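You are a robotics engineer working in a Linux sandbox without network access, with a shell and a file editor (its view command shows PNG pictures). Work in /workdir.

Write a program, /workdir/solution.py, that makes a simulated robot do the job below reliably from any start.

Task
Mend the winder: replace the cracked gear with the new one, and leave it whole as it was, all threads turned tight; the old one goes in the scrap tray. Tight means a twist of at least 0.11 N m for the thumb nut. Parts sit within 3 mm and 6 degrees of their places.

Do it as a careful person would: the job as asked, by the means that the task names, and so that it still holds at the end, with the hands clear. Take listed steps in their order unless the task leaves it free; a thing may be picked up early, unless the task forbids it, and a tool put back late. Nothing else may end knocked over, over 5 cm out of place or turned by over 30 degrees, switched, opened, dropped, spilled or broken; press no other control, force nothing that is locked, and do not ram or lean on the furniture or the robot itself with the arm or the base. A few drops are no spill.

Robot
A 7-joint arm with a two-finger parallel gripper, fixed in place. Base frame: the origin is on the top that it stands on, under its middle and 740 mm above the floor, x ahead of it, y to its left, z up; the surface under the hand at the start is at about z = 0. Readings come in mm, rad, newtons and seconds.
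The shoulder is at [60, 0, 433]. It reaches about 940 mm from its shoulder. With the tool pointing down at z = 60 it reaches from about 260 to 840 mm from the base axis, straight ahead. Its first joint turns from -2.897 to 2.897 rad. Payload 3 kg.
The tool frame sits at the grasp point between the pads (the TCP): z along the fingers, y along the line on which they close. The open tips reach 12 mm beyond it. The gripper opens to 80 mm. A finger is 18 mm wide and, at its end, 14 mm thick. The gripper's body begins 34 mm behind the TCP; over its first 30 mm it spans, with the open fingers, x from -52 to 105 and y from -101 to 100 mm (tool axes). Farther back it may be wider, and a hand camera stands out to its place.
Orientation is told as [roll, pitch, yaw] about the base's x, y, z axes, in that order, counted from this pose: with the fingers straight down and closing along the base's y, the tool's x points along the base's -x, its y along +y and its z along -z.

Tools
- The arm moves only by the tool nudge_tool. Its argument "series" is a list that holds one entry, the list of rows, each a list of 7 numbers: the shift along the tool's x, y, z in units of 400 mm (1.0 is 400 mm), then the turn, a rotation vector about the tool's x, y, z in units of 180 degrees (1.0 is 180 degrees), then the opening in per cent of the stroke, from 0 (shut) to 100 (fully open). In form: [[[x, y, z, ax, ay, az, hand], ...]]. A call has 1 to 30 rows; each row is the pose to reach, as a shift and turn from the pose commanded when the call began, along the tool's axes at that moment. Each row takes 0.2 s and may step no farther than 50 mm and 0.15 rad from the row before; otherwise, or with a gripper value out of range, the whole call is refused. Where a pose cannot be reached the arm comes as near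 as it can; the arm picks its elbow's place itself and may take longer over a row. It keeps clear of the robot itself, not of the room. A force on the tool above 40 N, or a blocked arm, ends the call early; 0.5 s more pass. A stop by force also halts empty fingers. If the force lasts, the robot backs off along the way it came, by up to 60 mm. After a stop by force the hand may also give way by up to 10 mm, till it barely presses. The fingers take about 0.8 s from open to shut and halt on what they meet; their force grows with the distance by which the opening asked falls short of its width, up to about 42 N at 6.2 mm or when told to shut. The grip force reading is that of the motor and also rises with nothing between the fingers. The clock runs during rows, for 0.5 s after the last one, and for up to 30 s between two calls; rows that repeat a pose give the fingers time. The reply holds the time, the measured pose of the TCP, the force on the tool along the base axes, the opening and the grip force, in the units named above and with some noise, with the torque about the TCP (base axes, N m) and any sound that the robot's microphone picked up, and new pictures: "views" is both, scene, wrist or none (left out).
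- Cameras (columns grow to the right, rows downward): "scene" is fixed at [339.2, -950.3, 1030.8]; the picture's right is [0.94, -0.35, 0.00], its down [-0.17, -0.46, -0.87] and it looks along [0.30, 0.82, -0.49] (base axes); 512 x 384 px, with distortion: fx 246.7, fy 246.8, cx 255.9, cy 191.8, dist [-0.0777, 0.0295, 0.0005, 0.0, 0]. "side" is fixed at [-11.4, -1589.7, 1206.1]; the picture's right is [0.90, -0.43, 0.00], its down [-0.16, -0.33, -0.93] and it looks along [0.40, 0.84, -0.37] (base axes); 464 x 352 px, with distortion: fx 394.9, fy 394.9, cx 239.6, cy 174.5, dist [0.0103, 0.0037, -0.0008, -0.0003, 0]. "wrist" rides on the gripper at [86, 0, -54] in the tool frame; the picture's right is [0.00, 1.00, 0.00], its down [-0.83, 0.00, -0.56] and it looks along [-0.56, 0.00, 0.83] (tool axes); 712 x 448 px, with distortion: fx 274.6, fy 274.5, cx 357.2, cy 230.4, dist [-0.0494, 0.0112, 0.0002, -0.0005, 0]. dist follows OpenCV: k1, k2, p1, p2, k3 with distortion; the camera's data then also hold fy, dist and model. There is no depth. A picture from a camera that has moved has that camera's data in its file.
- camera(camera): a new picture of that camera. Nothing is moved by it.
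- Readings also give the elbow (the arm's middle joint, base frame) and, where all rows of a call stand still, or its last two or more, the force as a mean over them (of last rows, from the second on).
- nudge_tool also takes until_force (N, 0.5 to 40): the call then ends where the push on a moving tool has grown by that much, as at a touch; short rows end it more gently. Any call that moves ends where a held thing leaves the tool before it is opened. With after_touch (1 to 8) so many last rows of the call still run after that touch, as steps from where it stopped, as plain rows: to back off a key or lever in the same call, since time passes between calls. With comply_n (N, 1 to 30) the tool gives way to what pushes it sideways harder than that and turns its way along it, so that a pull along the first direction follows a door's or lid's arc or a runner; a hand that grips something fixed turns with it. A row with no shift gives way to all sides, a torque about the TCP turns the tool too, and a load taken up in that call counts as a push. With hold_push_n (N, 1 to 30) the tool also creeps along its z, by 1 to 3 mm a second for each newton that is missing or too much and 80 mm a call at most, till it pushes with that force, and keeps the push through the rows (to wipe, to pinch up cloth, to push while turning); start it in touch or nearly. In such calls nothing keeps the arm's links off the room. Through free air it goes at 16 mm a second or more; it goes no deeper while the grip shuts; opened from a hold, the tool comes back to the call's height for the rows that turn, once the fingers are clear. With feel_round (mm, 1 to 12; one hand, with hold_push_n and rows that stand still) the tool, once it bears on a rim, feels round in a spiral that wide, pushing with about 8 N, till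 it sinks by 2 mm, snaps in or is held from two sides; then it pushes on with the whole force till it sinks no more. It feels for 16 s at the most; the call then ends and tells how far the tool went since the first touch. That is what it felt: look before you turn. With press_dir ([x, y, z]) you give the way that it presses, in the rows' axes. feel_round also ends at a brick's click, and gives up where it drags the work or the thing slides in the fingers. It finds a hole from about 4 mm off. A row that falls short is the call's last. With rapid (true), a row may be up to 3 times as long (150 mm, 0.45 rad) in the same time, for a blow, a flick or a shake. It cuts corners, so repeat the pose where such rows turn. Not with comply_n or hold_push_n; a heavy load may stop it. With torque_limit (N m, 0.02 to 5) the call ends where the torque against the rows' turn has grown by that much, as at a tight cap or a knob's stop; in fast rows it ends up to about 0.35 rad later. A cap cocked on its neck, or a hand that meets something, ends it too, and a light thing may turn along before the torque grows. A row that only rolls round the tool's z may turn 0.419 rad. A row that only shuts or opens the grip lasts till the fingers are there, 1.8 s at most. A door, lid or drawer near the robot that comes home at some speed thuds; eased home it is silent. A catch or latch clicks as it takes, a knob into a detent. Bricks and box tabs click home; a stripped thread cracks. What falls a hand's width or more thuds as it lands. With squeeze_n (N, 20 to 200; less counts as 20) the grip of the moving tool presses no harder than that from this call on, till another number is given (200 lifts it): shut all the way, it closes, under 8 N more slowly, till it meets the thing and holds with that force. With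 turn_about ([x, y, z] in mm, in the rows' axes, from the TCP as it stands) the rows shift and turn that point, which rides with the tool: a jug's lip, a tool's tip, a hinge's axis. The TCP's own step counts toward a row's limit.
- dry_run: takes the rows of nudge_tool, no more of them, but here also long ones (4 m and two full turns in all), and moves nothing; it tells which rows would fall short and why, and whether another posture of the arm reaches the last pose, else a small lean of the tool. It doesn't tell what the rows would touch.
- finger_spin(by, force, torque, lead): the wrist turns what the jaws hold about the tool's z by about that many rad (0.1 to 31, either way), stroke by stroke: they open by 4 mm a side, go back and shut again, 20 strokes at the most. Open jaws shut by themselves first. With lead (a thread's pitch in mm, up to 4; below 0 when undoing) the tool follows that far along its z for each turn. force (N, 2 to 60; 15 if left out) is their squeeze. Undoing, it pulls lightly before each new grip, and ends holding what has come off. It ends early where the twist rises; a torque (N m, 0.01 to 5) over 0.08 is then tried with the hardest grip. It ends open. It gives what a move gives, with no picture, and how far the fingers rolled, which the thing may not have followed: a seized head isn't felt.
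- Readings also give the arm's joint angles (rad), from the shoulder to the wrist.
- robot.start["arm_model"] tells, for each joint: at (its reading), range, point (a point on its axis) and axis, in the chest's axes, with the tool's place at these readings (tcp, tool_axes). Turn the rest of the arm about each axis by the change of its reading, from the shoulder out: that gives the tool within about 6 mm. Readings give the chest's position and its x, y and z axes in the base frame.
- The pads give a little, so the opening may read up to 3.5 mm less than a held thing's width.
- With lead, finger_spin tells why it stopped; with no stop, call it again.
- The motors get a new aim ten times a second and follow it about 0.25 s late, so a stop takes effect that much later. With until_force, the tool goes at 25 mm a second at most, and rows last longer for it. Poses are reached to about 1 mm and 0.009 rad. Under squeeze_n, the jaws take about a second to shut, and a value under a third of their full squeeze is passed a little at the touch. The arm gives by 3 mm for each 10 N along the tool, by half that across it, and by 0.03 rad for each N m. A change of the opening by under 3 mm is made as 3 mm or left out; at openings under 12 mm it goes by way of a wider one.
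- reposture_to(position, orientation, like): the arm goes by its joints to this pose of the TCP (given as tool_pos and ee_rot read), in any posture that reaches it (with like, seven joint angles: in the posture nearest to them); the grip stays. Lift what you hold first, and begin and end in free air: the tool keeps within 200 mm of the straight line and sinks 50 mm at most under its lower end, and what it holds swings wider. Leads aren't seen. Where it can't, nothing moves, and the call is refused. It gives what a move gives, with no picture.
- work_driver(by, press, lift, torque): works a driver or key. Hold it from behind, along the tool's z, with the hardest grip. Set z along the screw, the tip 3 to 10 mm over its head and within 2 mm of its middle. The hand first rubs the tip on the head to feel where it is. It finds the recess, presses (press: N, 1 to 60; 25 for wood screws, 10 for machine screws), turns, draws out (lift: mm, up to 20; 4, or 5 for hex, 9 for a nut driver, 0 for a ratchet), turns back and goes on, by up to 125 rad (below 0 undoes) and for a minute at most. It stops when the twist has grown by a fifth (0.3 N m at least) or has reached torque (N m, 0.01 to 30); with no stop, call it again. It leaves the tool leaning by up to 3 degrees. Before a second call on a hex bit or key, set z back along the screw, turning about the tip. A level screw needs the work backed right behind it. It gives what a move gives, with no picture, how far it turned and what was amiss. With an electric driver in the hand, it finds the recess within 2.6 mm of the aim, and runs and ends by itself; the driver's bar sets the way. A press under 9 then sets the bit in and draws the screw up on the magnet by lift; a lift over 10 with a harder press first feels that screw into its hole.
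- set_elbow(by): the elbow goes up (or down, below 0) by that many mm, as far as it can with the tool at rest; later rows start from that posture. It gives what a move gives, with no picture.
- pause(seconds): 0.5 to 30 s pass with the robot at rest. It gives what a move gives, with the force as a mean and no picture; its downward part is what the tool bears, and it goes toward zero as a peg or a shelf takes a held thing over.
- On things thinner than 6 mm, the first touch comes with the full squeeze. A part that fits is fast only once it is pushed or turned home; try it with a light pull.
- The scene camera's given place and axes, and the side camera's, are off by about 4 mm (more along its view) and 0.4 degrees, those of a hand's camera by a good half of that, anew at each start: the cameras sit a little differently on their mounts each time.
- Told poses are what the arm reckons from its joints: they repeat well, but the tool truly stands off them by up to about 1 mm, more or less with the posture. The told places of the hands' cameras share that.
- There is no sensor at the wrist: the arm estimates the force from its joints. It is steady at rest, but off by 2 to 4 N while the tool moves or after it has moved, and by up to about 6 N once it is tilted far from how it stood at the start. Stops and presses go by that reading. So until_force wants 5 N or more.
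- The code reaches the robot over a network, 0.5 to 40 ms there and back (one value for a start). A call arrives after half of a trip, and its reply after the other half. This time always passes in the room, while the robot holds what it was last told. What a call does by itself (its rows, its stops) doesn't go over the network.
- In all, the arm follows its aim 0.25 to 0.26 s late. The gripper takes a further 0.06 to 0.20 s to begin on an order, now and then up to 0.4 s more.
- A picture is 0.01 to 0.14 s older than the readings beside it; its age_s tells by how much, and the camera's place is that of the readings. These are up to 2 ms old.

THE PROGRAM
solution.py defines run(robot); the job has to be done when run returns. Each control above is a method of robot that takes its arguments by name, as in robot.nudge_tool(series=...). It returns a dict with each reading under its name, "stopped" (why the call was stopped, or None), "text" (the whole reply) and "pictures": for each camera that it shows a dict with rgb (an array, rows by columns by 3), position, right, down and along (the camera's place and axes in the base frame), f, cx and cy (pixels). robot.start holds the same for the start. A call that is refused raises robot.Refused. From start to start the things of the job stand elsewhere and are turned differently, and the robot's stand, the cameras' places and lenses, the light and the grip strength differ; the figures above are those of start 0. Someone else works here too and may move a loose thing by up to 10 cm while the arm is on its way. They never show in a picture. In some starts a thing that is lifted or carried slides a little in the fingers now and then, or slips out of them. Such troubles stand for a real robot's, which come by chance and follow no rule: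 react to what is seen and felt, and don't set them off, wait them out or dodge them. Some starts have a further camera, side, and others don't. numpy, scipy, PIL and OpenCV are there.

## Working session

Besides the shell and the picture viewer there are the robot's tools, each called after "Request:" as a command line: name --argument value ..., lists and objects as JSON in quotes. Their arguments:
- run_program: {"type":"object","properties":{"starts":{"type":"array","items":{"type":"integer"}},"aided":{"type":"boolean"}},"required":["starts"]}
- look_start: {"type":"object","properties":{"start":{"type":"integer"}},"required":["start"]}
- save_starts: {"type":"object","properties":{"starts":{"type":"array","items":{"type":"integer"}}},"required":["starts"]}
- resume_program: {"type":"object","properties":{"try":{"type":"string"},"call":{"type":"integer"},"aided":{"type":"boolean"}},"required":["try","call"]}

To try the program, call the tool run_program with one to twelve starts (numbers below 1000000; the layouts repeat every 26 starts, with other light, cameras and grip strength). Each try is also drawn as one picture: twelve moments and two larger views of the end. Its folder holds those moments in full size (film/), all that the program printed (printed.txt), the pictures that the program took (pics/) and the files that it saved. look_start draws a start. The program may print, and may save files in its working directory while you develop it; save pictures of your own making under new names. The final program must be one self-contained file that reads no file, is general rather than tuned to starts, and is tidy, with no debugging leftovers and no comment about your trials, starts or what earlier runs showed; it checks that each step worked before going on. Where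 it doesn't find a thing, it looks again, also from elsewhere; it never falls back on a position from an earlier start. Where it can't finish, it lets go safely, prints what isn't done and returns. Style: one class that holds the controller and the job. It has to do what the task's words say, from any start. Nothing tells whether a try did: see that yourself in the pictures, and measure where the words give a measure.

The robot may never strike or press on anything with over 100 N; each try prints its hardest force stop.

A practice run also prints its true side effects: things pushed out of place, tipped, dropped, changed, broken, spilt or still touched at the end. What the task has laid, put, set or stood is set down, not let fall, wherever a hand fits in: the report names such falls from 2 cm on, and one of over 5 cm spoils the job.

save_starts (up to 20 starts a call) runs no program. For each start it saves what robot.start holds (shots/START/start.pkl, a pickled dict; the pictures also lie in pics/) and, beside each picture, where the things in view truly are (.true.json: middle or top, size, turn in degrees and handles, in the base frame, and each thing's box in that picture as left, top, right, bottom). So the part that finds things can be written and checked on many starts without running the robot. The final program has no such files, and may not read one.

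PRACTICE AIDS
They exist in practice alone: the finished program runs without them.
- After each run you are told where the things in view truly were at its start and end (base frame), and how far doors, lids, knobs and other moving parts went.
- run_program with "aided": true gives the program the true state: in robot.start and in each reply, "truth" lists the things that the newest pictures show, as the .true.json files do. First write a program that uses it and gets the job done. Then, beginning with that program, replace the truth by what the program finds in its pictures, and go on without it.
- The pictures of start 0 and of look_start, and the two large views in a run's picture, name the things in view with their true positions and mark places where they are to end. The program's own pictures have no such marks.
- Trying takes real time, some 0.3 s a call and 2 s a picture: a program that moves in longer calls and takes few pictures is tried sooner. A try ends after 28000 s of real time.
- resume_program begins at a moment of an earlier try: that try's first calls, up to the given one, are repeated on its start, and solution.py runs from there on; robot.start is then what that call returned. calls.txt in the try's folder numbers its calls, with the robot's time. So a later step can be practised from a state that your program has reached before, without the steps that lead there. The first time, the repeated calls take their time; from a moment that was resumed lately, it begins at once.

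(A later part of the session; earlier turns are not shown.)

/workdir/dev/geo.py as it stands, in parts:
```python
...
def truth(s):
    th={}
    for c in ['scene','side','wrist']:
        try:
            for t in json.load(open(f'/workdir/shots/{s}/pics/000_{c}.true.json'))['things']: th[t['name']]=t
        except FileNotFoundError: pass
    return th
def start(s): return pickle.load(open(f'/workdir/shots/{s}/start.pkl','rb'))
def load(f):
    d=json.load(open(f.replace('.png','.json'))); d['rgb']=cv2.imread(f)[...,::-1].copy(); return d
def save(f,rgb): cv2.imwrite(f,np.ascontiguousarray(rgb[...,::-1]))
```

```bash
cd /workdir; cat dev/shapes.py; cat dev/P.json; cat dev/base.py; cat dev/geo.py
```

```text
from vis import *
P=dict(pu0=-199.,pu1=108.,pv=49.,ph=20.,pb=1.5,su0=-188.,su1=98.,sv=38.,sr=5.5,sh=1.5,wr=12.,bu=-81.,ar=4.,ah=67.,st=74.,bh=69.,
 gr=56.4,gh=10.,tr=62.5,tw0=2.3,tw1=0.9,tt0=1.2,tt1=0.25,tz=3.,hr=15.,hz=34.,sq=8.,sqt=7.,sqz=41.,bo=4.4,gt=44.,
 fr=46.,f0=13.,f1=17.,s0=19.,s1=16.,sz=108.,s2=13.,bt=112.,
 ce=15.,ch=10.,ci=8.5,aw=8.,a0=0.,a1=8.,al=54.,hu=42.,hr0=8.5,hr1=8.5,hz1=44.,ht=46.,hr2=6.5,
 nr=14.,nv=12.6,n0=5.,n1=16.,nc=1.3,ncr=8.,nh=3.,nw=1.0)
def shapes(p):
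    p=Record(**p); S={}
    S['plate']=[block('plate',(p.pu0,p.pu1),(-p.pv,p.pv),[(p.pb0,0),(0,p.pb0),(0,p.ph-p.pb),(0.3*p.pb,p.ph-0.3*p.pb),(p.pb,p.ph)])]
    S['plate']+=[lathe('steel',[(p.sr,p.ph),(p.sr,p.ph+p.sz0),(0.6*p.sr,p.ph+p.sh)],(u,v),16) for u in (p.su0,p.su1) for v in (-p.sv,p.sv)]
    S['plate']+=[lathe('brass',[(p.wr,p.ph),(p.wr,p.wz)],(u,0),24) for u in (0,p.bu)]
    S['plate']+=[lathe('steel',[(p.ar,p.wz),(p.ar,p.ah)],(0,0),16),lathe('steel',[(3,p.ah),(3,p.st-.7),(2.3,p.st)],(0,0),16),lathe('steel',[(p.ar,p.wz),(p.ar,p.bh-2),(2.5,p.bh)],(p.bu,0),16)]
    for n,st,ho in (('old','yellow','hole'),('new','white','bore')):
        tooth=[(r,s*w,z) for s in (-1,1) for r,w,z in [(55,p.tt0,0),(55,p.tw0,p.tz),(55,p.tw0,p.gh-p.tz),(55,p.tt0,p.gh),(p.tr,p.tt1,0),(p.tr,p.tw1,p.tz),(p.tr,p.tw1,p.gh-p.tz),(p.tr,p.tt1,p.gh)]]
        S[n]=[lathe(st,[(p.gr,0),(p.gr,p.gh)],sides=80),lathe(st,[(p.hr,p.gh),(p.hr,p.hz)]),block(st,(-p.sq,p.sq),(-p.sq,p.sq),[(0,p.hz),(0,p.sqz),(p.sq-p.sqt,p.gt)]),block(ho,(-p.bo,p.bo),(-p.bo,p.bo),[(0,p.gt),(0,p.gt+.05)])]+ring_of(st,tooth,40)
    S['bobbin']=[lathe('red',[(p.fr,p.f0),(p.fr,p.f1)],sides=64),lathe('wood',[(p.s0,p.f1),(p.s1,p.sz),(p.s2,p.bt)]),lathe('red',[(21,0),(21,p.f0)],sides=14)]
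    S['crank']=ring_of('green',block('green',(p.ci,p.ce),(-p.ce,p.ce),[(0,0),(0,p.ch)]).points,4)+[block('green',(p.ce,p.al),(-p.aw,p.aw),[(0,p.a0),(0,p.a1)]),lathe('wood',[(p.hr0-p.hb,p.a1),(p.hr0,p.a1+p.hbz),(p.hr1,p.hz1),(p.hr2,p.ht)],(p.hu,0),24)]
    c,s=np.cos(np.pi/8),np.sin(np.pi/8)
    lobe=[q for k,z in ((0,p.n0),(0,p.n1),(p.nc,18)) for q in [(0,0,z),(p.nr-k,p.nw,z),(p.nr-k,-p.nw,z),((p.nv-k)*c,(p.nv-k)*s,z),((p.nv-k)*c,-(p.nv-k)*s,z)]]
    S['nut']=ring_of('brass',lobe,8)+[lathe('brass',[(p.ncr,0),(p.ncr,p.n0)],sides=16),lathe('hole',[(p.nh,18),(p.nh,18.05)],sides=16)]
    return S
def fingers(gap):
    g=gap/2
    return [solid('finger',[(x,s*y,z) for x in (-w,w) for y,z,w in pts]) if 0 else solid('finger',[(sx*w,s*y,z) for y,z,w in pts for sx in (-1,1)]) for s in (-1,1)
            for pts in ([(g,13,10.5),(g+16,13,10.5),(g,-13,10.5),(g+19,-13,10.5)],[(g+2,-13,11),(g+19,-13,11),(g+2,-45,14),(g+34,-45,14)])]
def draw(view,things,idx=None,sc=2,box=None,meas=True):
    im=cv2.resize(np.clip(view.rgb,0,255).astype(np.uint8),None,fx=sc,fy=sc,interpolation=cv2.INTER_CUBIC)
    for i in (range(len(things)) if idx is None else idx):
        b=outline(view,things,i)
        if not len(b.points): continue
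        px=project(view,apply(things[i].pose,b.points)); off,pl=find_edges(view,px,b,2)
        for q,o,w in zip(px,off,pl):
            col=(0,255,0) if (abs(o)<0.6 and w>.5) else (0,255,255) if (abs(o)<1.2 and w>.5) else (255,0,255)
            cv2.circle(im,tuple(np.round(((q+.5)*sc-.5)*16).astype(int)),16,col,-1,cv2.LINE_AA,4)
    if box: im=im[box[1]*sc:box[3]*sc,box[0]*sc:box[2]*sc]
    return im
{"pu0": -204.97603691642504, "pu1": 114.74180354471507, "pv": 51.931752091927585, "ph": 18.535850878073333, "pb": 4.456354299482019, "su0": -191.66484090425078, "su1": 101.38150684645696, "sv": 38.078678369651584, "sr": 5.521600425610956, "sh": 0.5534230144374478, "wr": 11.931572604649675, "bu": -81.0, "ar": 4.056224422089565, "ah": 65.027831156505, "st": 74.80597698915139, "bh": 69.97248301303146, "gr": 56.988485422065004, "gh": 11.8479173260332, "tr": 62.77324291481635, "tw0": 3.6289260561036434, "tw1": 0.9933612858890004, "tt0": 1.9679710777342654, "tt1": 0.5415334219480679, "tz": 3.129884516566405, "hr": 14.523881186583086, "hz": 35.48317648857893, "sq": 7.795564934381404, "sqt": 6.982096710454538, "sqz": 42.0, "bo": 4.329420284412376, "gt": 44.0, "fr": 45.97496063111846, "f0": 16.528433292899926, "f1": 20.669186535979378, "s0": 20.1894531415793, "s1": 15.246144654261094, "sz": 108.86665785467055, "s2": 13.575358249195244, "bt": 112.0, "ce": 14.893444864785232, "ch": 9.396950030208126, "ci": 8.341578830865641, "aw": 7.821515907257016, "a0": 0.3978420587947277, "a1": 8.989775438350751, "al": 54.972176134842165, "hu": 45.29427325737486, "hr0": 8.922572031630745, "hr1": 8.91067930951034, "hz1": 42.14449057646091, "ht": 44.67932688119273, "hr2": 7.74031622134367, "nr": 13.646009990761819, "nv": 12.647163825995799, "n0": 4.491386486653724, "n1": 15.933403300858524, "nc": 1.890923741365374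, "ncr": 9.298985003730488, "nh": 3.036143928845439, "nw": 0.9483802921196971, "pb0": 2.7309625098826005, "hb": 3.3700997906519583, "hbz": 6.167194789599699, "wz": 21.03985869968095, "sz0": 0.5}import numpy as np, cv2, pickle, os, time
from scipy.spatial.transform import Rotation as Rot
R0=np.diag([-1.,1.,-1.])
def rz(a): return Rot.from_rotvec([0,0,a]).as_matrix()
def down(yaw): return rz(yaw)@R0
class Arm:
    def __init__(s,robot):
        s.r=robot; s.last=robot.start; s.hand=100*min(1,robot.start['finger_gap']/80); s.n=0
    @property
    def p(s): return np.array(s.last['tool_pos'],float)
    @property
    def R(s): return Rot.from_euler('xyz',s.last['ee_rot']).as_matrix()@R0
    def rows(s,p,R,step=40,astep=0.13):
        d=s.R.T@(np.array(p,float)-s.p); w=Rot.from_matrix(s.R.T@R).as_rotvec()
        n=int(max(1,np.ceil(np.linalg.norm(d)/step),np.ceil(np.linalg.norm(w)/astep)))
        return [list(d*k/n/400)+list(w*k/n/np.pi)+[s.hand] for k in range(1,n+1)]
    def move(s,p,R=None,step=40,astep=0.13,**kw):
        if R is None: R=s.R
        while True:
            rows=s.rows(p,R,step,astep)
            s.last=s.r.nudge_tool(series=[[[float(v) for v in r] for r in rows[:30]]],**kw)
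            if len(rows)<=30 or s.last['stopped']: break
        return s.last
    def grip(s,mm,n=1,**kw):
        s.hand=100*mm/80
        s.last=s.r.nudge_tool(series=[[[0,0,0,0,0,0,s.hand]]*n],**kw); return s.last
    def snap(s,name=None,cam='wrist'):
        r=s.r.camera(camera=cam); pic=r['pictures'][cam]
        if name:
            pickle.dump(dict(pic=pic,p=s.p,R=s.R,truth=r.get('truth')),open(name+'.pkl','wb'))
        return pic
    def show(s,tag=''):
        l=s.last
        print(tag,{k:l[k] for k in ['time','tool_pos','ee_rot','force','ft_torque','finger_gap','grip_force','stopped'] if k in l})
    def truth(s,name):
        return [t for t in s.last['truth']['things'] if t['name']==name][0]
CAMP=np.array([86,0,-54.]); CAMA=np.array([-0.5619,0,0.8272])
def view(target,dist,yaw,tilt):
    "tool pose so the camera looks at target; tilt= camera axis angle from vertical"
    R=rz(yaw)@Rot.from_rotvec([0,-(tilt-np.radians(34.2)),0]).as_matrix()@R0
    c=np.array(target)-dist*(R@CAMA)
    return c-R@CAMP,R
def T(a,name):
    r=a.r.camera(camera='wrist')
    for t in r['truth']:
        if t['name']==name: return t.get('centre'),t['yaw'],t.get('tilt')
def brief(l):
    return ' | '.join(x for x in l['text'].split('\n') if not x.startswith(('chest','elbow','joint','stops so')))
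def rel(a,rows,**kw):
    "rows: x,y,z mm, roll rad, gap mm"
    a.last=a.r.nudge_tool(series=[[[r[0]/400,r[1]/400,r[2]/400,0,0,r[3]/np.pi,r[4]/0.8] for r in rows]],**kw)
    a.hand=rows[-1][4]/0.8
    return a.last
import numpy as np, cv2, json, pickle
def project(pic,P):
    P=np.asarray(P,float)-np.asarray(pic['position'])
    x=P@np.asarray(pic['right']); y=P@np.asarray(pic['down']); z=P@np.asarray(pic['along'])
    z=np.where(z<1,np.nan,z); x=x/z; y=y/z
    k1,k2,p1,p2,k3=pic['dist']; r2=x*x+y*y; g=1+r2*(k1+r2*(k2+r2*k3))
    xd=x*g+2*p1*x*y+p2*(r2+2*x*x); yd=y*g+p1*(r2+2*y*y)+2*p2*x*y
    return np.stack([pic['f']*xd+pic['cx'],pic['fy']*yd+pic['cy']],-1)
def ray(pic,uv):
    K=np.array([[pic['f'],0,pic['cx']],[0,pic['fy'],pic['cy']],[0,0,1]])
    n=cv2.undistortPointsIter(np.asarray(uv,float).reshape(-1,1,2),K,np.asarray(pic['dist'],float),None,None,(3,30,1e-9))[:,0]
    return n[:,:1]*np.asarray(pic['right'])+n[:,1:]*np.asarray(pic['down'])+np.asarray(pic['along'])
def hit(pic,uv,z):
    d=ray(pic,uv); c=np.asarray(pic['position']); return c+d*((z-c[2])/d[:,2:])
def ortho(pic,o,yaw,u0,u1,v0,v1,z,res):
    u,v=np.meshgrid(np.arange(u0,u1,res),np.arange(v1,v0,-res)); c,s=np.cos(yaw),np.sin(yaw)
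    P=np.stack([o[0]+c*u-s*v,o[1]+s*u+c*v,0*u+z],-1); m=np.nan_to_num(project(pic,P),nan=-10).astype(np.float32)
    return cv2.remap(pic['rgb'],m[...,0],m[...,1],cv2.INTER_CUBIC)
def truth(s):
    th={}
    for c in ['scene','side','wrist']:
        try:
            for t in json.load(open(f'/workdir/shots/{s}/pics/000_{c}.true.json'))['things']: th[t['name']]=t
        except FileNotFoundError: pass
    return th
def start(s): return pickle.load(open(f'/workdir/shots/{s}/start.pkl','rb'))
def load(f):
    d=json.load(open(f.replace('.png','.json'))); d['rgb']=cv2.imread(f)[...,::-1].copy(); return d
def save(f,rgb): cv2.imwrite(f,np.ascontiguousarray(rgb[...,::-1]))
```

```bash
cd /workdir; cat solution.py; cat dev/pk.py dev/crop.py; ls runs/009_start0 runs/009_start0/pics | head -60; cat runs/009_start0/calls.txt | head -80
```

```text
import numpy as np, cv2, pickle, os, time
from scipy.spatial.transform import Rotation as Rot
R0=np.diag([-1.,1.,-1.])
def rz(a): return Rot.from_rotvec([0,0,a]).as_matrix()
def down(yaw): return rz(yaw)@R0
class Arm:
    def __init__(s,robot):
        s.r=robot; s.last=robot.start; s.hand=100*min(1,robot.start['finger_gap']/80); s.n=0
    @property
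    def p(s): return np.array(s.last['tool_pos'],float)
    @property
    def R(s): return Rot.from_euler('xyz',s.last['ee_rot']).as_matrix()@R0
    def rows(s,p,R,step=40,astep=0.13):
        d=s.R.T@(np.array(p,float)-s.p); w=Rot.from_matrix(s.R.T@R).as_rotvec()
        n=int(max(1,np.ceil(np.linalg.norm(d)/step),np.ceil(np.linalg.norm(w)/astep)))
        return [list(d*k/n/400)+list(w*k/n/np.pi)+[s.hand] for k in range(1,n+1)]
    def move(s,p,R=None,step=40,astep=0.13,**kw):
        if R is None: R=s.R
        while True:
            rows=s.rows(p,R,step,astep)
            s.last=s.r.nudge_tool(series=[[[float(v) for v in r] for r in rows[:30]]],**kw)
            if len(rows)<=30 or s.last['stopped']: break
        return s.last
    def grip(s,mm,n=1,**kw):
        s.hand=100*mm/80
        s.last=s.r.nudge_tool(series=[[[0,0,0,0,0,0,s.hand]]*n],**kw); return s.last
    def snap(s,name=None,cam='wrist'):
        r=s.r.camera(camera=cam); pic=r['pictures'][cam]
        if name:
            pickle.dump(dict(pic=pic,p=s.p,R=s.R,truth=r.get('truth')),open(name+'.pkl','wb'))
        return pic
    def show(s,tag=''):
        l=s.last
        print(tag,{k:l[k] for k in ['time','tool_pos','ee_rot','force','ft_torque','finger_gap','grip_force','stopped'] if k in l})
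    def truth(s,name):
        return [t for t in s.last['truth']['things'] if t['name']==name][0]
CAMP=np.array([86,0,-54.]); CAMA=np.array([-0.5619,0,0.8272])
def view(target,dist,yaw,tilt):
    "tool pose so the camera looks at target; tilt= camera axis angle from vertical"
    R=rz(yaw)@Rot.from_rotvec([0,-(tilt-np.radians(34.2)),0]).as_matrix()@R0
    c=np.array(target)-dist*(R@CAMA)
    return c-R@CAMP,R
def T(a,name):
    r=a.r.camera(camera='wrist')
    for t in r['truth']:
        if t['name']==name: return t.get('centre'),t['yaw'],t.get('tilt')
def brief(l):
    return ' | '.join(x for x in l['text'].split('\n') if not x.startswith(('chest','elbow','joint','stops so')))
def rel(a,rows,**kw):
    "rows: x,y,z mm, roll rad, gap mm"
    a.last=a.r.nudge_tool(series=[[[r[0]/400,r[1]/400,r[2]/400,0,0,r[3]/np.pi,r[4]/0.8] for r in rows]],**kw)
    a.hand=rows[-1][4]/0.8
    return a.last
def run(robot):
    a=Arm(robot); d=np.radians
    g=np.array([828,-373,0.]); rad=np.arctan2(g[1],g[0]-60)
    def P(lean,flip): return rz(rad)@Rot.from_rotvec([0,-d(lean),0]).as_matrix()@down(flip)
    a.move([500,-250,400],down(rad)); a.grip(0)
    def dry(p,R):
        dd=a.R.T@(p-a.p); w=Rot.from_matrix(a.R.T@R).as_rotvec()
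        r=robot.dry_run(series=[[[float(x) for x in list(dd/400)+list(w/np.pi)+[0]]]]); return r
    r=dry(g+[0,0,24],P(0,0)); print({k:v for k,v in r.items() if k not in('truth','text')},r['text'])
    for lean in (0,10,20,25):
        for Rr in (760,770,780,790,800,810,820,830,840):
            r=dry(np.array([60+Rr*np.cos(rad),Rr*np.sin(rad),24]),P(lean,0)); print(lean,Rr,r['text'][:150].replace('\n',' '))
            if 'short' in r['text'] and 'no row' not in r['text']: break
    w=np.array([-np.cos(d(6)),-np.sin(d(6)),0]); c=g+44*w
    a.move([650,-380,300],P(20,0))
    l=a.move(c+[0,0,110],P(20,0)); print(brief(l)); a.snap('over')
    l=a.move(c+[0,0,40],P(20,0),step=15,until_force=8); print(brief(l))
    l=a.move(c+[0,0,18],P(20,0),step=1.5,until_force=6); print(brief(l),l['joint angles']); a.snap('touch')
    for k in range(4):
        p=a.p+25*w
        l=a.move(p,a.R,step=4,hold_push_n=6,press_dir=[float(x) for x in a.R.T@[0,0,-1]]); print(brief(l),T(a,'new gear'))
    a.move(a.p+[0,0,100]); a.snap('after')
import sys,pickle,cv2,numpy as np
# usage: pk.py out scale cols dir name[:box] ...
out=sys.argv[1]; sc=float(sys.argv[2]); cols=int(sys.argv[3]); D=sys.argv[4]; ims=[]
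for a in sys.argv[5:]:
    f,*b=a.split(':'); im=pickle.load(open(f'{D}/{f}.pkl','rb'))['pic']['rgb'][...,::-1]
    if b:
        x0,y0,x1,y1=map(int,b[0].split(',')); im=im[y0:y1,x0:x1]
    ims.append(cv2.resize(im,None,fx=sc,fy=sc,interpolation=cv2.INTER_CUBIC if sc>=1 else cv2.INTER_AREA))
h=max(i.shape[0] for i in ims); w=max(i.shape[1] for i in ims); rows=-(-len(ims)//cols)
W=np.zeros((h*rows,w*cols,3),np.uint8)
for k,i in enumerate(ims): W[(k//cols)*h:(k//cols)*h+i.shape[0],(k%cols)*w:(k%cols)*w+i.shape[1]]=i
cv2.imwrite(out,W)
import sys,cv2,numpy as np
# usage: crop.py out scale cols file:x0,y0,x1,y1 ...
out=sys.argv[1]; sc=float(sys.argv[2]); cols=int(sys.argv[3]); ims=[]
for a in sys.argv[4:]:
    f,*b=a.split(':'); im=cv2.imread(f)
    if b:
        x0,y0,x1,y1=map(int,b[0].split(',')); im=im[y0:y1,x0:x1]
    ims.append(cv2.resize(im,None,fx=sc,fy=sc,interpolation=cv2.INTER_CUBIC if sc>=1 else cv2.INTER_AREA))
h=max(i.shape[0] for i in ims); w=max(i.shape[1] for i in ims); rows=-(-len(ims)//cols)
W=np.zeros((h*rows,w*cols,3),np.uint8)
for k,i in enumerate(ims): W[(k//cols)*h:(k//cols)*h+i.shape[0],(k%cols)*w:(k%cols)*w+i.shape[1]]=i
cv2.imwrite(out,W)
runs/009_start0:
bare0.pkl
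bare1.pkl
bare2.pkl
bare3.pkl
bob0.pkl
calls.txt
crank0.pkl
film
film.png
gear0.pkl
hand_bob.pkl
hand_crank.pkl
hand_gear.pkl
hand_nut.pkl
nobob.pkl
nonut.pkl
part0.pkl
part1.pkl
part2.pkl
pics
precrank.pkl
printed.txt
solution.py
tab_bob.pkl
tab_cra.pkl
tab_thu.pkl

runs/009_start0/pics:
165_wrist.json
165_wrist.png
168_wrist.json
168_wrist.png
174_wrist.json
174_wrist.png
175_wrist.json
175_wrist.png
179_wrist.json
179_wrist.png
183_wrist.json
183_wrist.png
185_wrist.json
185_wrist.png
187_wrist.json
187_wrist.png
188_wrist.json
188_wrist.png
196_wrist.json
196_wrist.png
197_wrist.json
197_wrist.png
203_wrist.json
203_wrist.png
205_wrist.json
205_wrist.png
206_wrist.json
206_wrist.png
213_wrist.json
213_wrist.png
214_wrist.json
1 2.0 s nudge_tool
2 3.1 s nudge_tool
3 5.2 s nudge_tool
4 6.9 s nudge_tool
5 22.4 s finger_spin
6 22.4 s camera
7 25.3 s nudge_tool
8 32.8 s finger_spin
9 32.8 s camera
10 35.7 s nudge_tool
11 43.5 s finger_spin
12 43.5 s camera
13 46.4 s nudge_tool
14 54.2 s finger_spin
15 54.2 s camera
16 57.1 s nudge_tool
17 64.6 s finger_spin
18 64.6 s camera
19 67.5 s nudge_tool
20 75.0 s finger_spin
21 75.0 s camera
22 78.0 s nudge_tool
23 85.4 s finger_spin
24 85.4 s camera
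25 88.3 s nudge_tool
26 95.8 s finger_spin
27 95.8 s camera
28 98.8 s nudge_tool
29 106.5 s finger_spin
30 106.5 s camera
31 109.5 s nudge_tool
32 117.2 s finger_spin
33 117.2 s camera
34 120.2 s nudge_tool
35 127.6 s finger_spin
36 127.6 s camera
37 130.6 s nudge_tool
38 138.3 s finger_spin
39 138.3 s camera
40 141.2 s nudge_tool
41 148.7 s finger_spin
42 148.7 s camera
43 151.7 s nudge_tool
44 159.4 s finger_spin
45 159.4 s camera
46 162.4 s nudge_tool
47 163.1 s nudge_tool
48 163.8 s nudge_tool
49 165.2 s nudge_tool
50 166.9 s nudge_tool
51 168.0 s nudge_tool
52 168.0 s camera
53 169.2 s nudge_tool
54 172.3 s nudge_tool
55 173.1 s nudge_tool
56 173.8 s nudge_tool
57 175.1 s nudge_tool
58 176.8 s nudge_tool
59 178.0 s nudge_tool
60 178.0 s camera
61 179.2 s nudge_tool
62 182.3 s nudge_tool
63 183.0 s nudge_tool
64 183.7 s nudge_tool
65 185.1 s nudge_tool
66 186.8 s nudge_tool
67 187.9 s nudge_tool
68 187.9 s camera
69 189.1 s nudge_tool
70 192.3 s nudge_tool
71 193.1 s nudge_tool
72 193.8 s nudge_tool
73 195.1 s nudge_tool
74 196.9 s nudge_tool
75 198.0 s nudge_tool
76 198.0 s camera
77 199.4 s nudge_tool
78 202.5 s nudge_tool
79 203.2 s nudge_tool
80 204.0 s nudge_tool
```

View /workdir/start0/pics/000_wrist.png

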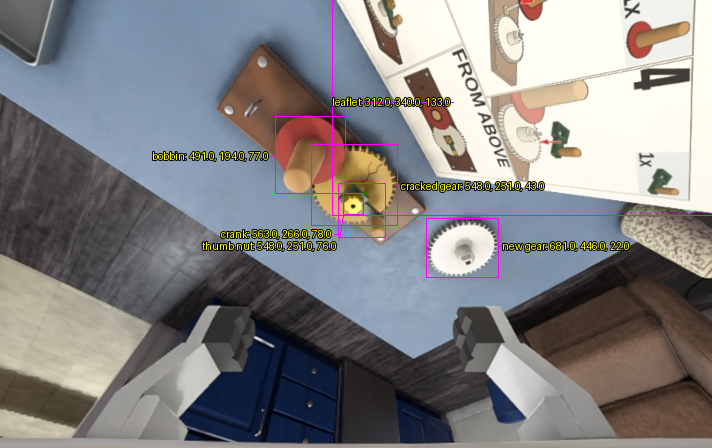

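View /workdir/start0/pics/000_scene.png

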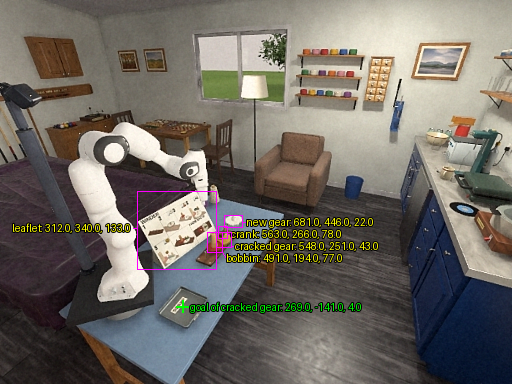

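```bash
cd /workdir; sed -n '/^def run/,$p' runs/009_start0/solution.py; cat dev/lay.py; cd dev; python lay.py; cat ../shots/0/pics/000_wrist.true.json | head -c 2500
```

```text
def run(robot):
    a=Arm(robot); d=np.radians
    G=np.array([548,251,0.]); Y=d(45); a.hand=0
    W=lambda u,v,z: G+rz(Y)@np.array([u,v,z])
    D=down(Y)
    def put(u,v,z,name):
        a.move(W(u,v,max(a.p[2],z+20)),D); a.move(W(u,v,z+5),D,step=25)
        l=a.move(W(u,v,z-6),D,step=1,until_force=5); print('put',brief(l))
        a.grip(50); a.move(W(u,v,z+60),D); print(name,T(a,name)); a.snap('tab_'+name[:3])
    a.move(W(0,0,150)); a.move(W(0,0,150),D); a.snap('hand_nut')
    put(80,-150,16,'thumb nut')
    a.move(W(80,-150,160),D); a.move(W(0,0,150),D); a.snap('nonut')
    a.grip(36); a.move(W(42,0,130),D); a.move(W(42,0,92),D,step=15); a.snap('precrank')
    l=a.grip(0,squeeze_n=30); print(brief(l)); a.snap('crank0')
    l=a.move(W(42,0,125),D,step=2,until_force=10); print(brief(l),T(a,'crank')); a.snap('hand_crank')
    a.move(W(42,0,150),D); put(0,-150,37,'crank')
    a.move(W(0,-150,190),D); a.grip(60); a.move(W(-81,0,190),D);  a.move(W(-81,0,116),D,step=15)
    l=a.grip(0,squeeze_n=30); print(brief(l)); a.snap('bob0')
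    l=a.move(W(-81,0,190),D,step=3,until_force=15); print(brief(l),T(a,'bobbin')); a.snap('hand_bob')
    put(-220,-150,95,'bobbin')
    a.move(W(-220,-150,170),D); a.move(W(0,0,140),D); a.snap('nobob')
    a.move(W(0,0,47),D,step=15)
    l=a.grip(0,squeeze_n=40); print(brief(l)); a.snap('gear0')
    l=a.move(W(0,0,115),D,step=3,until_force=15); print(brief(l),T(a,'cracked gear')); a.snap('hand_gear')
    a.move(W(0,0,190),D); a.move(W(-475,-80,190),D)
    put(-475,-80,30,'cracked gear')
    a.move(W(-475,-80,220),D); a.move(W(-40,0,220),D); a.grip(80)
    for i,(yaw,tilt,dist) in enumerate([(90,34,150),(90,62,150),(0,34,170),(90,0,170)]):
        p,R=view(W(-40,0,45),dist,Y+d(yaw),d(tilt)); a.move(p+[0,0,50],R); a.move(p,R); a.show(); a.snap(f'bare{i}'); a.move(p+[0,0,50],R)
    a.move(W(-40,0,220),D)
    for i,(tg,yaw,tilt,dist) in enumerate([(W(-220,-150,30),90,70,230),(W(20,-150,10),90,65,180),(W(20,-150,10),90,5,180)]):
        p,R=view(tg,dist,Y+d(yaw),d(tilt)); a.move([p[0],p[1],220],R); a.move(p,R); a.show(); a.snap(f'part{i}'); a.move([p[0],p[1],220],R)
from geo import *
ims=[]
for s in range(26):
    th=truth(s); g=np.array(th['cracked gear']['centre'][:2]); y=np.radians(th['cracked gear']['yaw']); M=np.array([[np.cos(y),np.sin(y)],[-np.sin(y),np.cos(y)]])
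    f=lambda p:np.round(M@(np.array(p[:2])-g)).astype(int)
    t=th['scrap tray']; l=th.get('leaflet'); d=start(s)
    print(s,int(np.degrees(y)),'J1',f([60,0]),'new',f(th['new gear']['centre']),'reach',int(np.hypot(*(np.array(th['new gear']['centre'][:2])-[60,0]))),'tray',f(t.get('centre',t.get('top'))),int(np.hypot(*(np.array(t.get('centre',t.get('top'))[:2])-[60,0]))),'leaf',(f(l['centre']),(l['yaw']-np.degrees(y)+180)%360-180) if l else None,'scene',f(d['pictures']['scene']['position']),int(d['pictures']['scene']['position'][2]))
    if s in (0,1,2,8,17,20):
        im=ortho(d['pictures']['scene'],g,y,-900,600,-350,550,0,2.5)
        for u in range(-900,600,100): cv2.line(im,(int((u+900)/2.5),0),(int((u+900)/2.5),400),(255,255,0) if u else (255,0,0),1)
        for v in range(-300,550,100): cv2.line(im,(0,int((550-v)/2.5)),(600,int((550-v)/2.5)),(255,255,0) if v else (255,0,0),1)
        ims.append(im)
save('/workdir/dev/a.png',np.vstack([np.hstack(ims[i:i+2]) for i in (0,2,4)]))
0 45 J1 [-523  168] new [232  44] reach 764 tray [-474  -80] 252 leaf (array([-104,  230]), np.float64(-11.0)) scene [-997 -702] 1030
1 0 J1 [-555  160] new [ 213 -112] reach 814 tray [-475  -80] 252 leaf (array([-206,  239]), np.float64(-1.0)) scene [ -614 -1425] 1043
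2 0 J1 [-555  260] new [250  52] reach 831 tray [-475  -80] 349 leaf None scene [ -695 -1791] 1253
3 45 J1 [-472  117] new [218 -77] reach 717 tray [-474  -80] 197 leaf (array([-27, 236]), np.float64(-4.0)) scene [ -760 -1128] 1199
4 45 J1 [-573  117] new [258 108] reach 830 tray [-475  -81] 220 leaf None scene [  0 463] 758
5 0 J1 [-555  160] new [ 241 -115] reach 842 tray [-475  -80] 252 leaf (array([-195,  204]), np.float64(0.0)) scene [-906 -899] 1111
6 0 J1 [-505  210] new [244 -76] reach 801 tray [-475  -80] 291 leaf None scene [-1230 -1165] 892
7 0 J1 [-555  260] new [ 213 -113] reach 853 tray [-475  -80] 349 leaf (array([-191,  222]), np.float64(-5.0)) scene [-795 -917] 1378
8 -135 J1 [243 -97] new [288 104] reach 205 tray [-475  -79] 717 leaf None scene [-2092 -1371] 1128
9 45 J1 [-422  168] new [339 -40] reach 788 tray [-474  -80] 252 leaf None scene [ -293 -1700] 1075
10 0 J1 [-455  260] new [261 -84] reach 794 tray [-475  -80] 340 leaf None scene [ -400 -1610] 1156
11 -135 J1 [243 -97] new [212 122] reach 220 tray [-475  -79] 717 leaf (array([-233,  275]), np.float64(12.0)) scene [ -585 -1349] 1249
12 0 J1 [-555  160] new [ 221 -116] reach 823 tray [-475  -80] 252 leaf (array([-247,  246]), np.float64(2.0)) scene [-1001  -748] 951
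13 45 J1 [-473  168] new [ 233 -135] reach 767 tray [-476  -80] 247 leaf None scene [-1204 -1731] 1478
14 0 J1 [-455  260] new [311   1] reach 808 tray [-475  -80] 340 leaf (array([-113,  206]), np.float64(-1.0)) scene [ -776 -1069] 1251
15 0 J1 [-555  160] new [216 -80] reach 807 tray [-475  -80] 252 leaf (array([-206,  244]), np.float64(7.0)) scene [ -482 -2024] 1127
16 0 J1 [-505  260] new [262 -34] reach 821 tray [-475  -80] 341 leaf (array([-55, 263]), np.float64(1.0)) scene [ -867 -1032] 1036
17 90 J1 [-565  150] new [219 -98] reach 822 tray [-475  -80] 246 leaf (array([-139,  259]), np.float64(16.0)) scene [ -755 -1208] 964
18 0 J1 [-555  160] new [237 -72] reach 825 tray [-475  -80] 252 leaf None scene [-997 -609] 1122
19 0 J1 [-505  260] new [237  59] reach 768 tray [-475  -80] 341 leaf (array([-83, 246]), np.float64(2.0)) scene [ -808 -1188] 927
20 90 J1 [-465  150] new [287 -11] reach 769 tray [-475  -80] 230 leaf (array([-10, 240]), np.float64(-15.0)) scene [ -811 -1016] 1233
21 0 J1 [-505  160] new [282 -22] reach 807 tray [-475  -80] 241 leaf (array([-130,  239]), np.float64(9.0)) scene [-1378  -765] 882
22 0 J1 [-455  260] new [223  61] reach 706 tray [-475  -80] 340 leaf None scene [-977 -785] 1006
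23 0 J1 [-555  260] new [ 196 -120] reach 841 tray [-475  -80] 349 leaf None scene [ -526 -1438] 1241
24 45 J1 [-523  168] new [ 215 -107] reach 787 tray [-474  -80] 252 leaf (array([-95, 257]), np.float64(3.0)) scene [ -487 -1456] 1290
25 90 J1 [-515  150] new [ 223 -123] reach 786 tray [-475  -80] 233 leaf (array([-85, 281]), np.float64(3.0)) scene [ -851 -1035] 1090
{"time_s": 0.0, "things": [{"name": "new gear", "centre": [681.0, 446.0, 22.0], "size": [125.0, 125.0, 44.0], "yaw": -62.0, "tilt": 0, "foot_top_z": [0.0, 44.0], "handles": [[681.0, 446.0, 23.0]], "box": [426, 218, 498, 277]}, {"name": "bobbin", "centre": [491.0, 194.0, 77.0], "size": [92.0, 92.0, 112.0], "yaw": 45.0, "tilt": 0, "foot_top_z": [21.0, 133.0], "box": [275, 116, 345, 193]}, {"name": "crank", "centre": [563.0, 266.0, 78.0], "size": [70.0, 30.0, 46.0], "yaw": 45.0, "tilt": 4, "foot_top_z": [52.0, 103.0], "box": [338, 183, 385, 237]}, {"name": "thumb nut", "centre": [548.0, 251.0, 76.0], "size": [28.0, 28.0, 18.0], "yaw": 45.0, "tilt": 0, "foot_top_z": [67.0, 85.0], "box": [343, 193, 363, 214]}, {"name": "cracked gear", "centre": [548.0, 251.0, 43.0], "size": [125.0, 125.0, 44.0], "yaw": 45.0, "tilt": 0, "foot_top_z": [21.0, 65.0], "handles": [[548.0, 251.0, 44.0]], "box": [311, 144, 397, 225]}, {"name": "scrap tray", "top": [269.0, -141.0, 4.0], "size": [160.0, 160.0], "yaw": 45.0}, {"name": "leaflet", "centre": [312.0, 340.0, 133.0], "size": [420.0, 193.0, 265.0], "yaw": 34.0, "tilt": 0, "foot_top_z": [0.0, 265.0], "box": [332, -7, 726, 215]}]}
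```

```bash
cd /workdir/dev; python pk.py a.png 0.7 3 ../runs/009_start0 bare0 bare1 hand_nut hand_crank hand_bob hand_gear nobob nonut precrank; python - <<'E'
import pickle
s=pickle.load(open('/workdir/shots/0/start.pkl','rb'))
for k,v in s.items():
    if k!='pictures': print(k, v if k!='text' else '...')
print({k:(v if k!='rgb' else v.shape) for k,v in s['pictures']['wrist'].items()})
E
```

```text
stopped None
text ...
time 0.0
tool_pos [460.7, 256.7, 342.3]
ee_rot [0.001, 0.0, 0.003]
force [0.0, 0.0, 0.0]
ft_torque [0.0, 0.0, 0.0]
finger_gap 79.9
grip_force 0.1
joint angles [0.522, -0.093, 0.047, 2.426, 0.005, 0.806, 0.562]
elbow [104.1, 29.8, 755.0]
chest position [-0.1, -0.1, 433.1]
chest axes [[1.0, 0.0, 0.0], [0.0, 1.0, 0.0], [0.0, 0.0, 1.0]]
arm_model {'at': [0.52168, -0.0918, 0.04765, 2.42636, 0.00559, 0.80634, 0.56235], 'range': [[-2.86234, 2.86234], [-1.72788, 1.72788], [-2.86234, 2.86234], [0.10472, 3.03687], [-2.86234, 2.86234], [-0.57596, 3.12414], [-3.64774, 2.07694]], 'point': [[60.0, 0.0, 0.0], [60.0, 0.0, 0.0], [34.9, -14.4, 314.7], [104.1, 29.9, 322.3], [386.2, 209.3, 116.2], [386.2, 209.3, 116.2], [460.6, 256.5, 9.3]], 'axis': [[0.0, 0.0, 1.0], [-0.4984, 0.867, 0.0], [-0.0795, -0.0457, 0.9958], [-0.5389, 0.8423, -0.0044], [0.61, 0.3867, -0.6917], [-0.5357, 0.8444, -0.0004], [0.0008, 0.0001, -1.0]], 'slides': [False, False, False, False, False, False, False], 'tcp': [460.7, 256.5, -90.7], 'tool_axes': [[-1.0, -0.003, -0.0008], [-0.003, 1.0, 0.0], [0.0008, 0.0001, -1.0]]}
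{'position': array([375.6, 255.7, 398.1]), 'right': array([-1.6e-03,  1.0e+00, -8.0e-04]), 'down': array([0.8272, 0.0017, 0.5619]), 'along': array([ 5.619e-01,  3.000e-04, -8.272e-01]), 'f': 274.6, 'cx': 357.2, 'cy': 230.4, 'fy': 274.5, 'dist': array([-0.0494,  0.0112,  0.0002, -0.0005,  0.    ]), 'model': 'radial', 'age_s': 0.109, 'rgb': (448, 712, 3)}
```

View /workdir/dev/a.png

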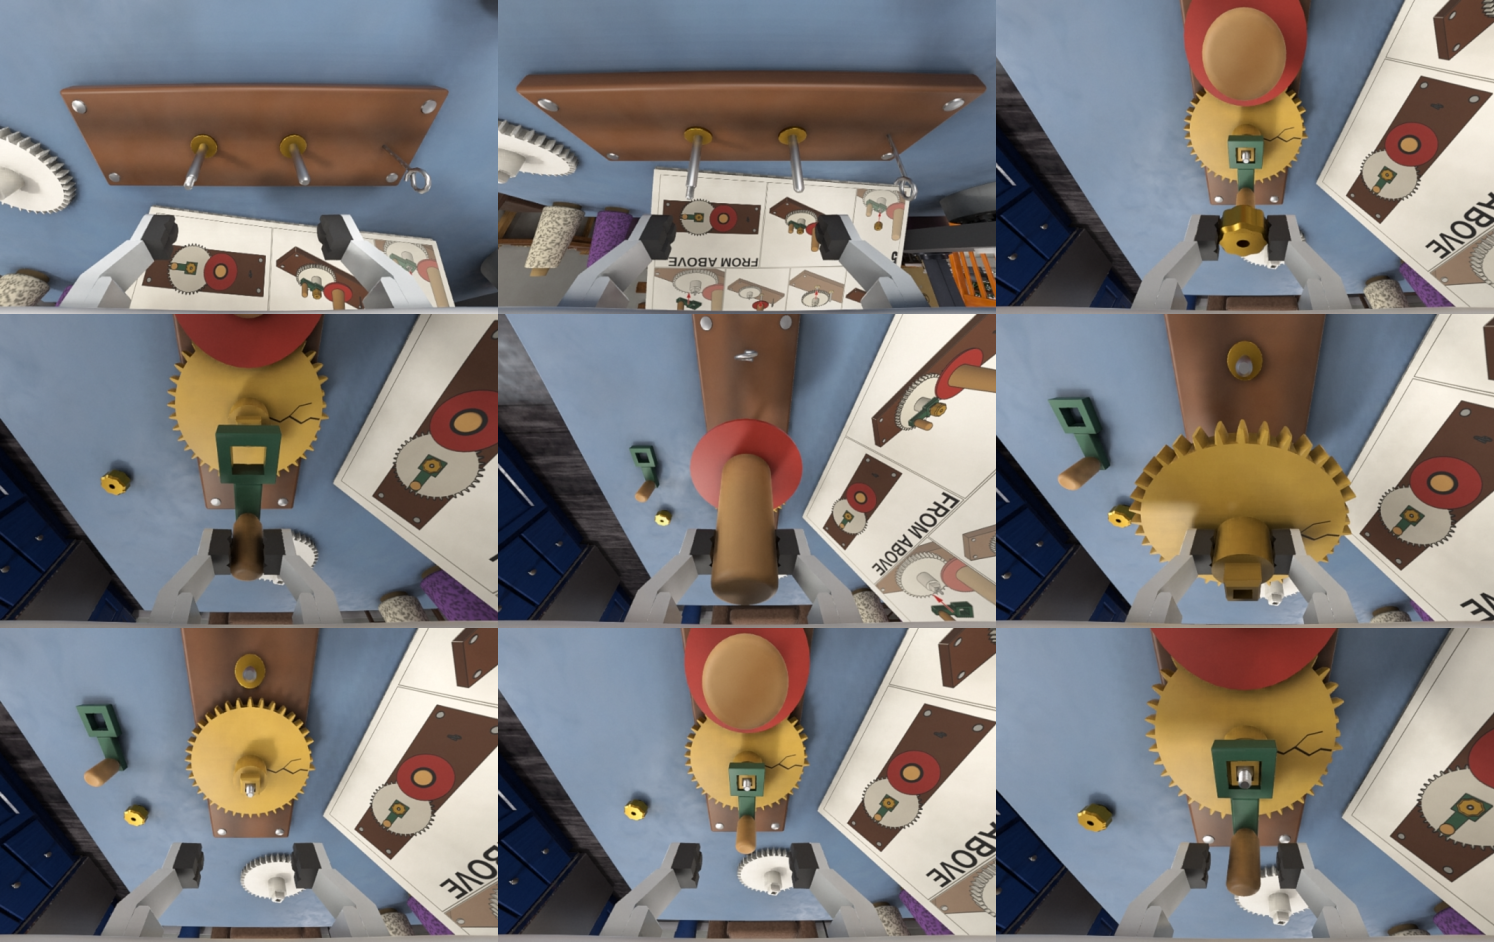

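Request:
save_starts --starts '[104,105,106,107,108,109,110,111,112,113,114,115,116,117,118,119,120,121,122,123]'

```text
shots/104: start.pkl, pics/000_scene.true.json, pics/000_wrist.true.json, pics/000_side.true.json
shots/105: start.pkl, pics/000_scene.true.json, pics/000_wrist.true.json, pics/000_side.true.json
shots/106: start.pkl, pics/000_scene.true.json, pics/000_wrist.true.json, pics/000_side.true.json
shots/107: start.pkl, pics/000_scene.true.json, pics/000_wrist.true.json, pics/000_side.true.json
shots/108: start.pkl, pics/000_scene.true.json, pics/000_wrist.true.json, pics/000_side.true.json
shots/109: start.pkl, pics/000_scene.true.json, pics/000_wrist.true.json, pics/000_side.true.json
shots/110: start.pkl, pics/000_scene.true.json, pics/000_wrist.true.json, pics/000_side.true.json
shots/111: start.pkl, pics/000_scene.true.json, pics/000_wrist.true.json, pics/000_side.true.json
shots/112: start.pkl, pics/000_scene.true.json, pics/000_wrist.true.json, pics/000_side.true.json
shots/113: start.pkl, pics/000_scene.true.json, pics/000_wrist.true.json, pics/000_side.true.json
shots/114: start.pkl, pics/000_scene.true.json, pics/000_wrist.true.json, pics/000_side.true.json
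shots/115: start.pkl, pics/000_scene.true.json, pics/000_wrist.true.json, pics/000_side.true.json
shots/116: start.pkl, pics/000_scene.true.json, pics/000_wrist.true.json, pics/000_side.true.json
shots/117: start.pkl, pics/000_scene.true.json, pics/000_wrist.true.json, pics/000_side.true.json
shots/118: start.pkl, pics/000_scene.true.json, pics/000_wrist.true.json, pics/000_side.true.json
shots/119: start.pkl, pics/000_scene.true.json, pics/000_wrist.true.json, pics/000_side.true.json
shots/120: start.pkl, pics/000_scene.true.json, pics/000_wrist.true.json, pics/000_side.true.json
shots/121: start.pkl, pics/000_scene.true.json, pics/000_wrist.true.json, pics/000_side.true.json
shots/122: start.pkl, pics/000_scene.true.json, pics/000_wrist.true.json, pics/000_side.true.json
shots/123: start.pkl, pics/000_scene.true.json, pics/000_wrist.true.json, pics/000_side.true.json
```

```bash
cd /workdir/dev; python - <<'E'
from geo import *
ims=[cv2.resize(start(s)['pictures']['wrist']['rgb'],None,fx=.5,fy=.5,interpolation=cv2.INTER_AREA) for s in range(104,124)]
save('a.png',np.vstack([np.hstack(ims[i:i+4]) for i in range(0,20,4)]))
for s in range(104,124):
    a,b=truth(s),truth(s%26)
    print(s,a['cracked gear']['centre'],b['cracked gear']['centre'],a['new gear']['centre'],b['new gear']['centre'],a['new gear']['yaw'],b['new gear']['yaw'])
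E
```

```text
104 [548.0, 251.0, 43.0] [548.0, 251.0, 43.0] [681.0, 446.0, 22.0] [681.0, 446.0, 22.0] -62.0 -62.0
105 [615.0, -160.0, 43.0] [615.0, -160.0, 43.0] [828.0, -272.0, 22.0] [828.0, -272.0, 22.0] 103.0 103.0
106 [615.0, -260.0, 43.0] [615.0, -260.0, 43.0] [865.0, -208.0, 22.0] [865.0, -208.0, 22.0] -8.0 -8.0
107 [477.0, 251.0, 43.0] [477.0, 251.0, 43.0] [686.0, 351.0, 22.0] [686.0, 351.0, 22.0] -174.0 -174.0
108 [548.0, 322.0, 43.0] [548.0, 322.0, 43.0] [654.0, 581.0, 22.0] [654.0, 581.0, 22.0] 20.0 20.0
109 [615.0, -160.0, 43.0] [615.0, -160.0, 43.0] [856.0, -275.0, 22.0] [856.0, -275.0, 22.0] 139.0 139.0
110 [565.0, -210.0, 43.0] [565.0, -210.0, 43.0] [809.0, -286.0, 22.0] [809.0, -286.0, 22.0] -114.0 -114.0
111 [615.0, -260.0, 43.0] [615.0, -260.0, 43.0] [828.0, -373.0, 22.0] [828.0, -373.0, 22.0] 154.0 154.0
112 [300.0, 103.0, 43.0] [300.0, 103.0, 43.0] [170.0, -174.0, 22.0] [170.0, -174.0, 22.0] 160.0 160.0
113 [477.0, 180.0, 43.0] [477.0, 180.0, 43.0] [745.0, 391.0, 22.0] [745.0, 391.0, 22.0] 45.0 45.0
114 [515.0, -260.0, 43.0] [515.0, -260.0, 43.0] [776.0, -344.0, 22.0] [776.0, -344.0, 22.0] -44.0 -44.0
115 [300.0, 103.0, 43.0] [300.0, 103.0, 43.0] [236.0, -133.0, 22.0] [236.0, -133.0, 22.0] -56.0 -56.0
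116 [615.0, -160.0, 43.0] [615.0, -160.0, 43.0] [836.0, -277.0, 22.0] [836.0, -276.0, 22.0] -80.0 -80.0
117 [513.0, 216.0, 43.0] [513.0, 216.0, 43.0] [773.0, 285.0, 22.0] [773.0, 285.0, 22.0] -46.0 -46.0
118 [515.0, -260.0, 43.0] [515.0, -260.0, 43.0] [826.0, -259.0, 22.0] [826.0, -259.0, 22.0] 43.0 43.0
119 [615.0, -160.0, 43.0] [615.0, -160.0, 43.0] [831.0, -240.0, 22.0] [831.0, -240.0, 22.0] -81.0 -81.0
120 [565.0, -260.0, 43.0] [565.0, -260.0, 43.0] [827.0, -294.0, 22.0] [827.0, -294.0, 22.0] -86.0 -86.0
121 [210.0, 565.0, 43.0] [210.0, 565.0, 43.0] [308.0, 784.0, 22.0] [308.0, 784.0, 22.0] 113.0 113.0
122 [615.0, -160.0, 43.0] [615.0, -160.0, 43.0] [852.0, -232.0, 22.0] [852.0, -232.0, 22.0] 106.0 106.0
123 [565.0, -260.0, 43.0] [565.0, -260.0, 43.0] [802.0, -201.0, 22.0] [802.0, -201.0, 22.0] 24.0 24.0
```

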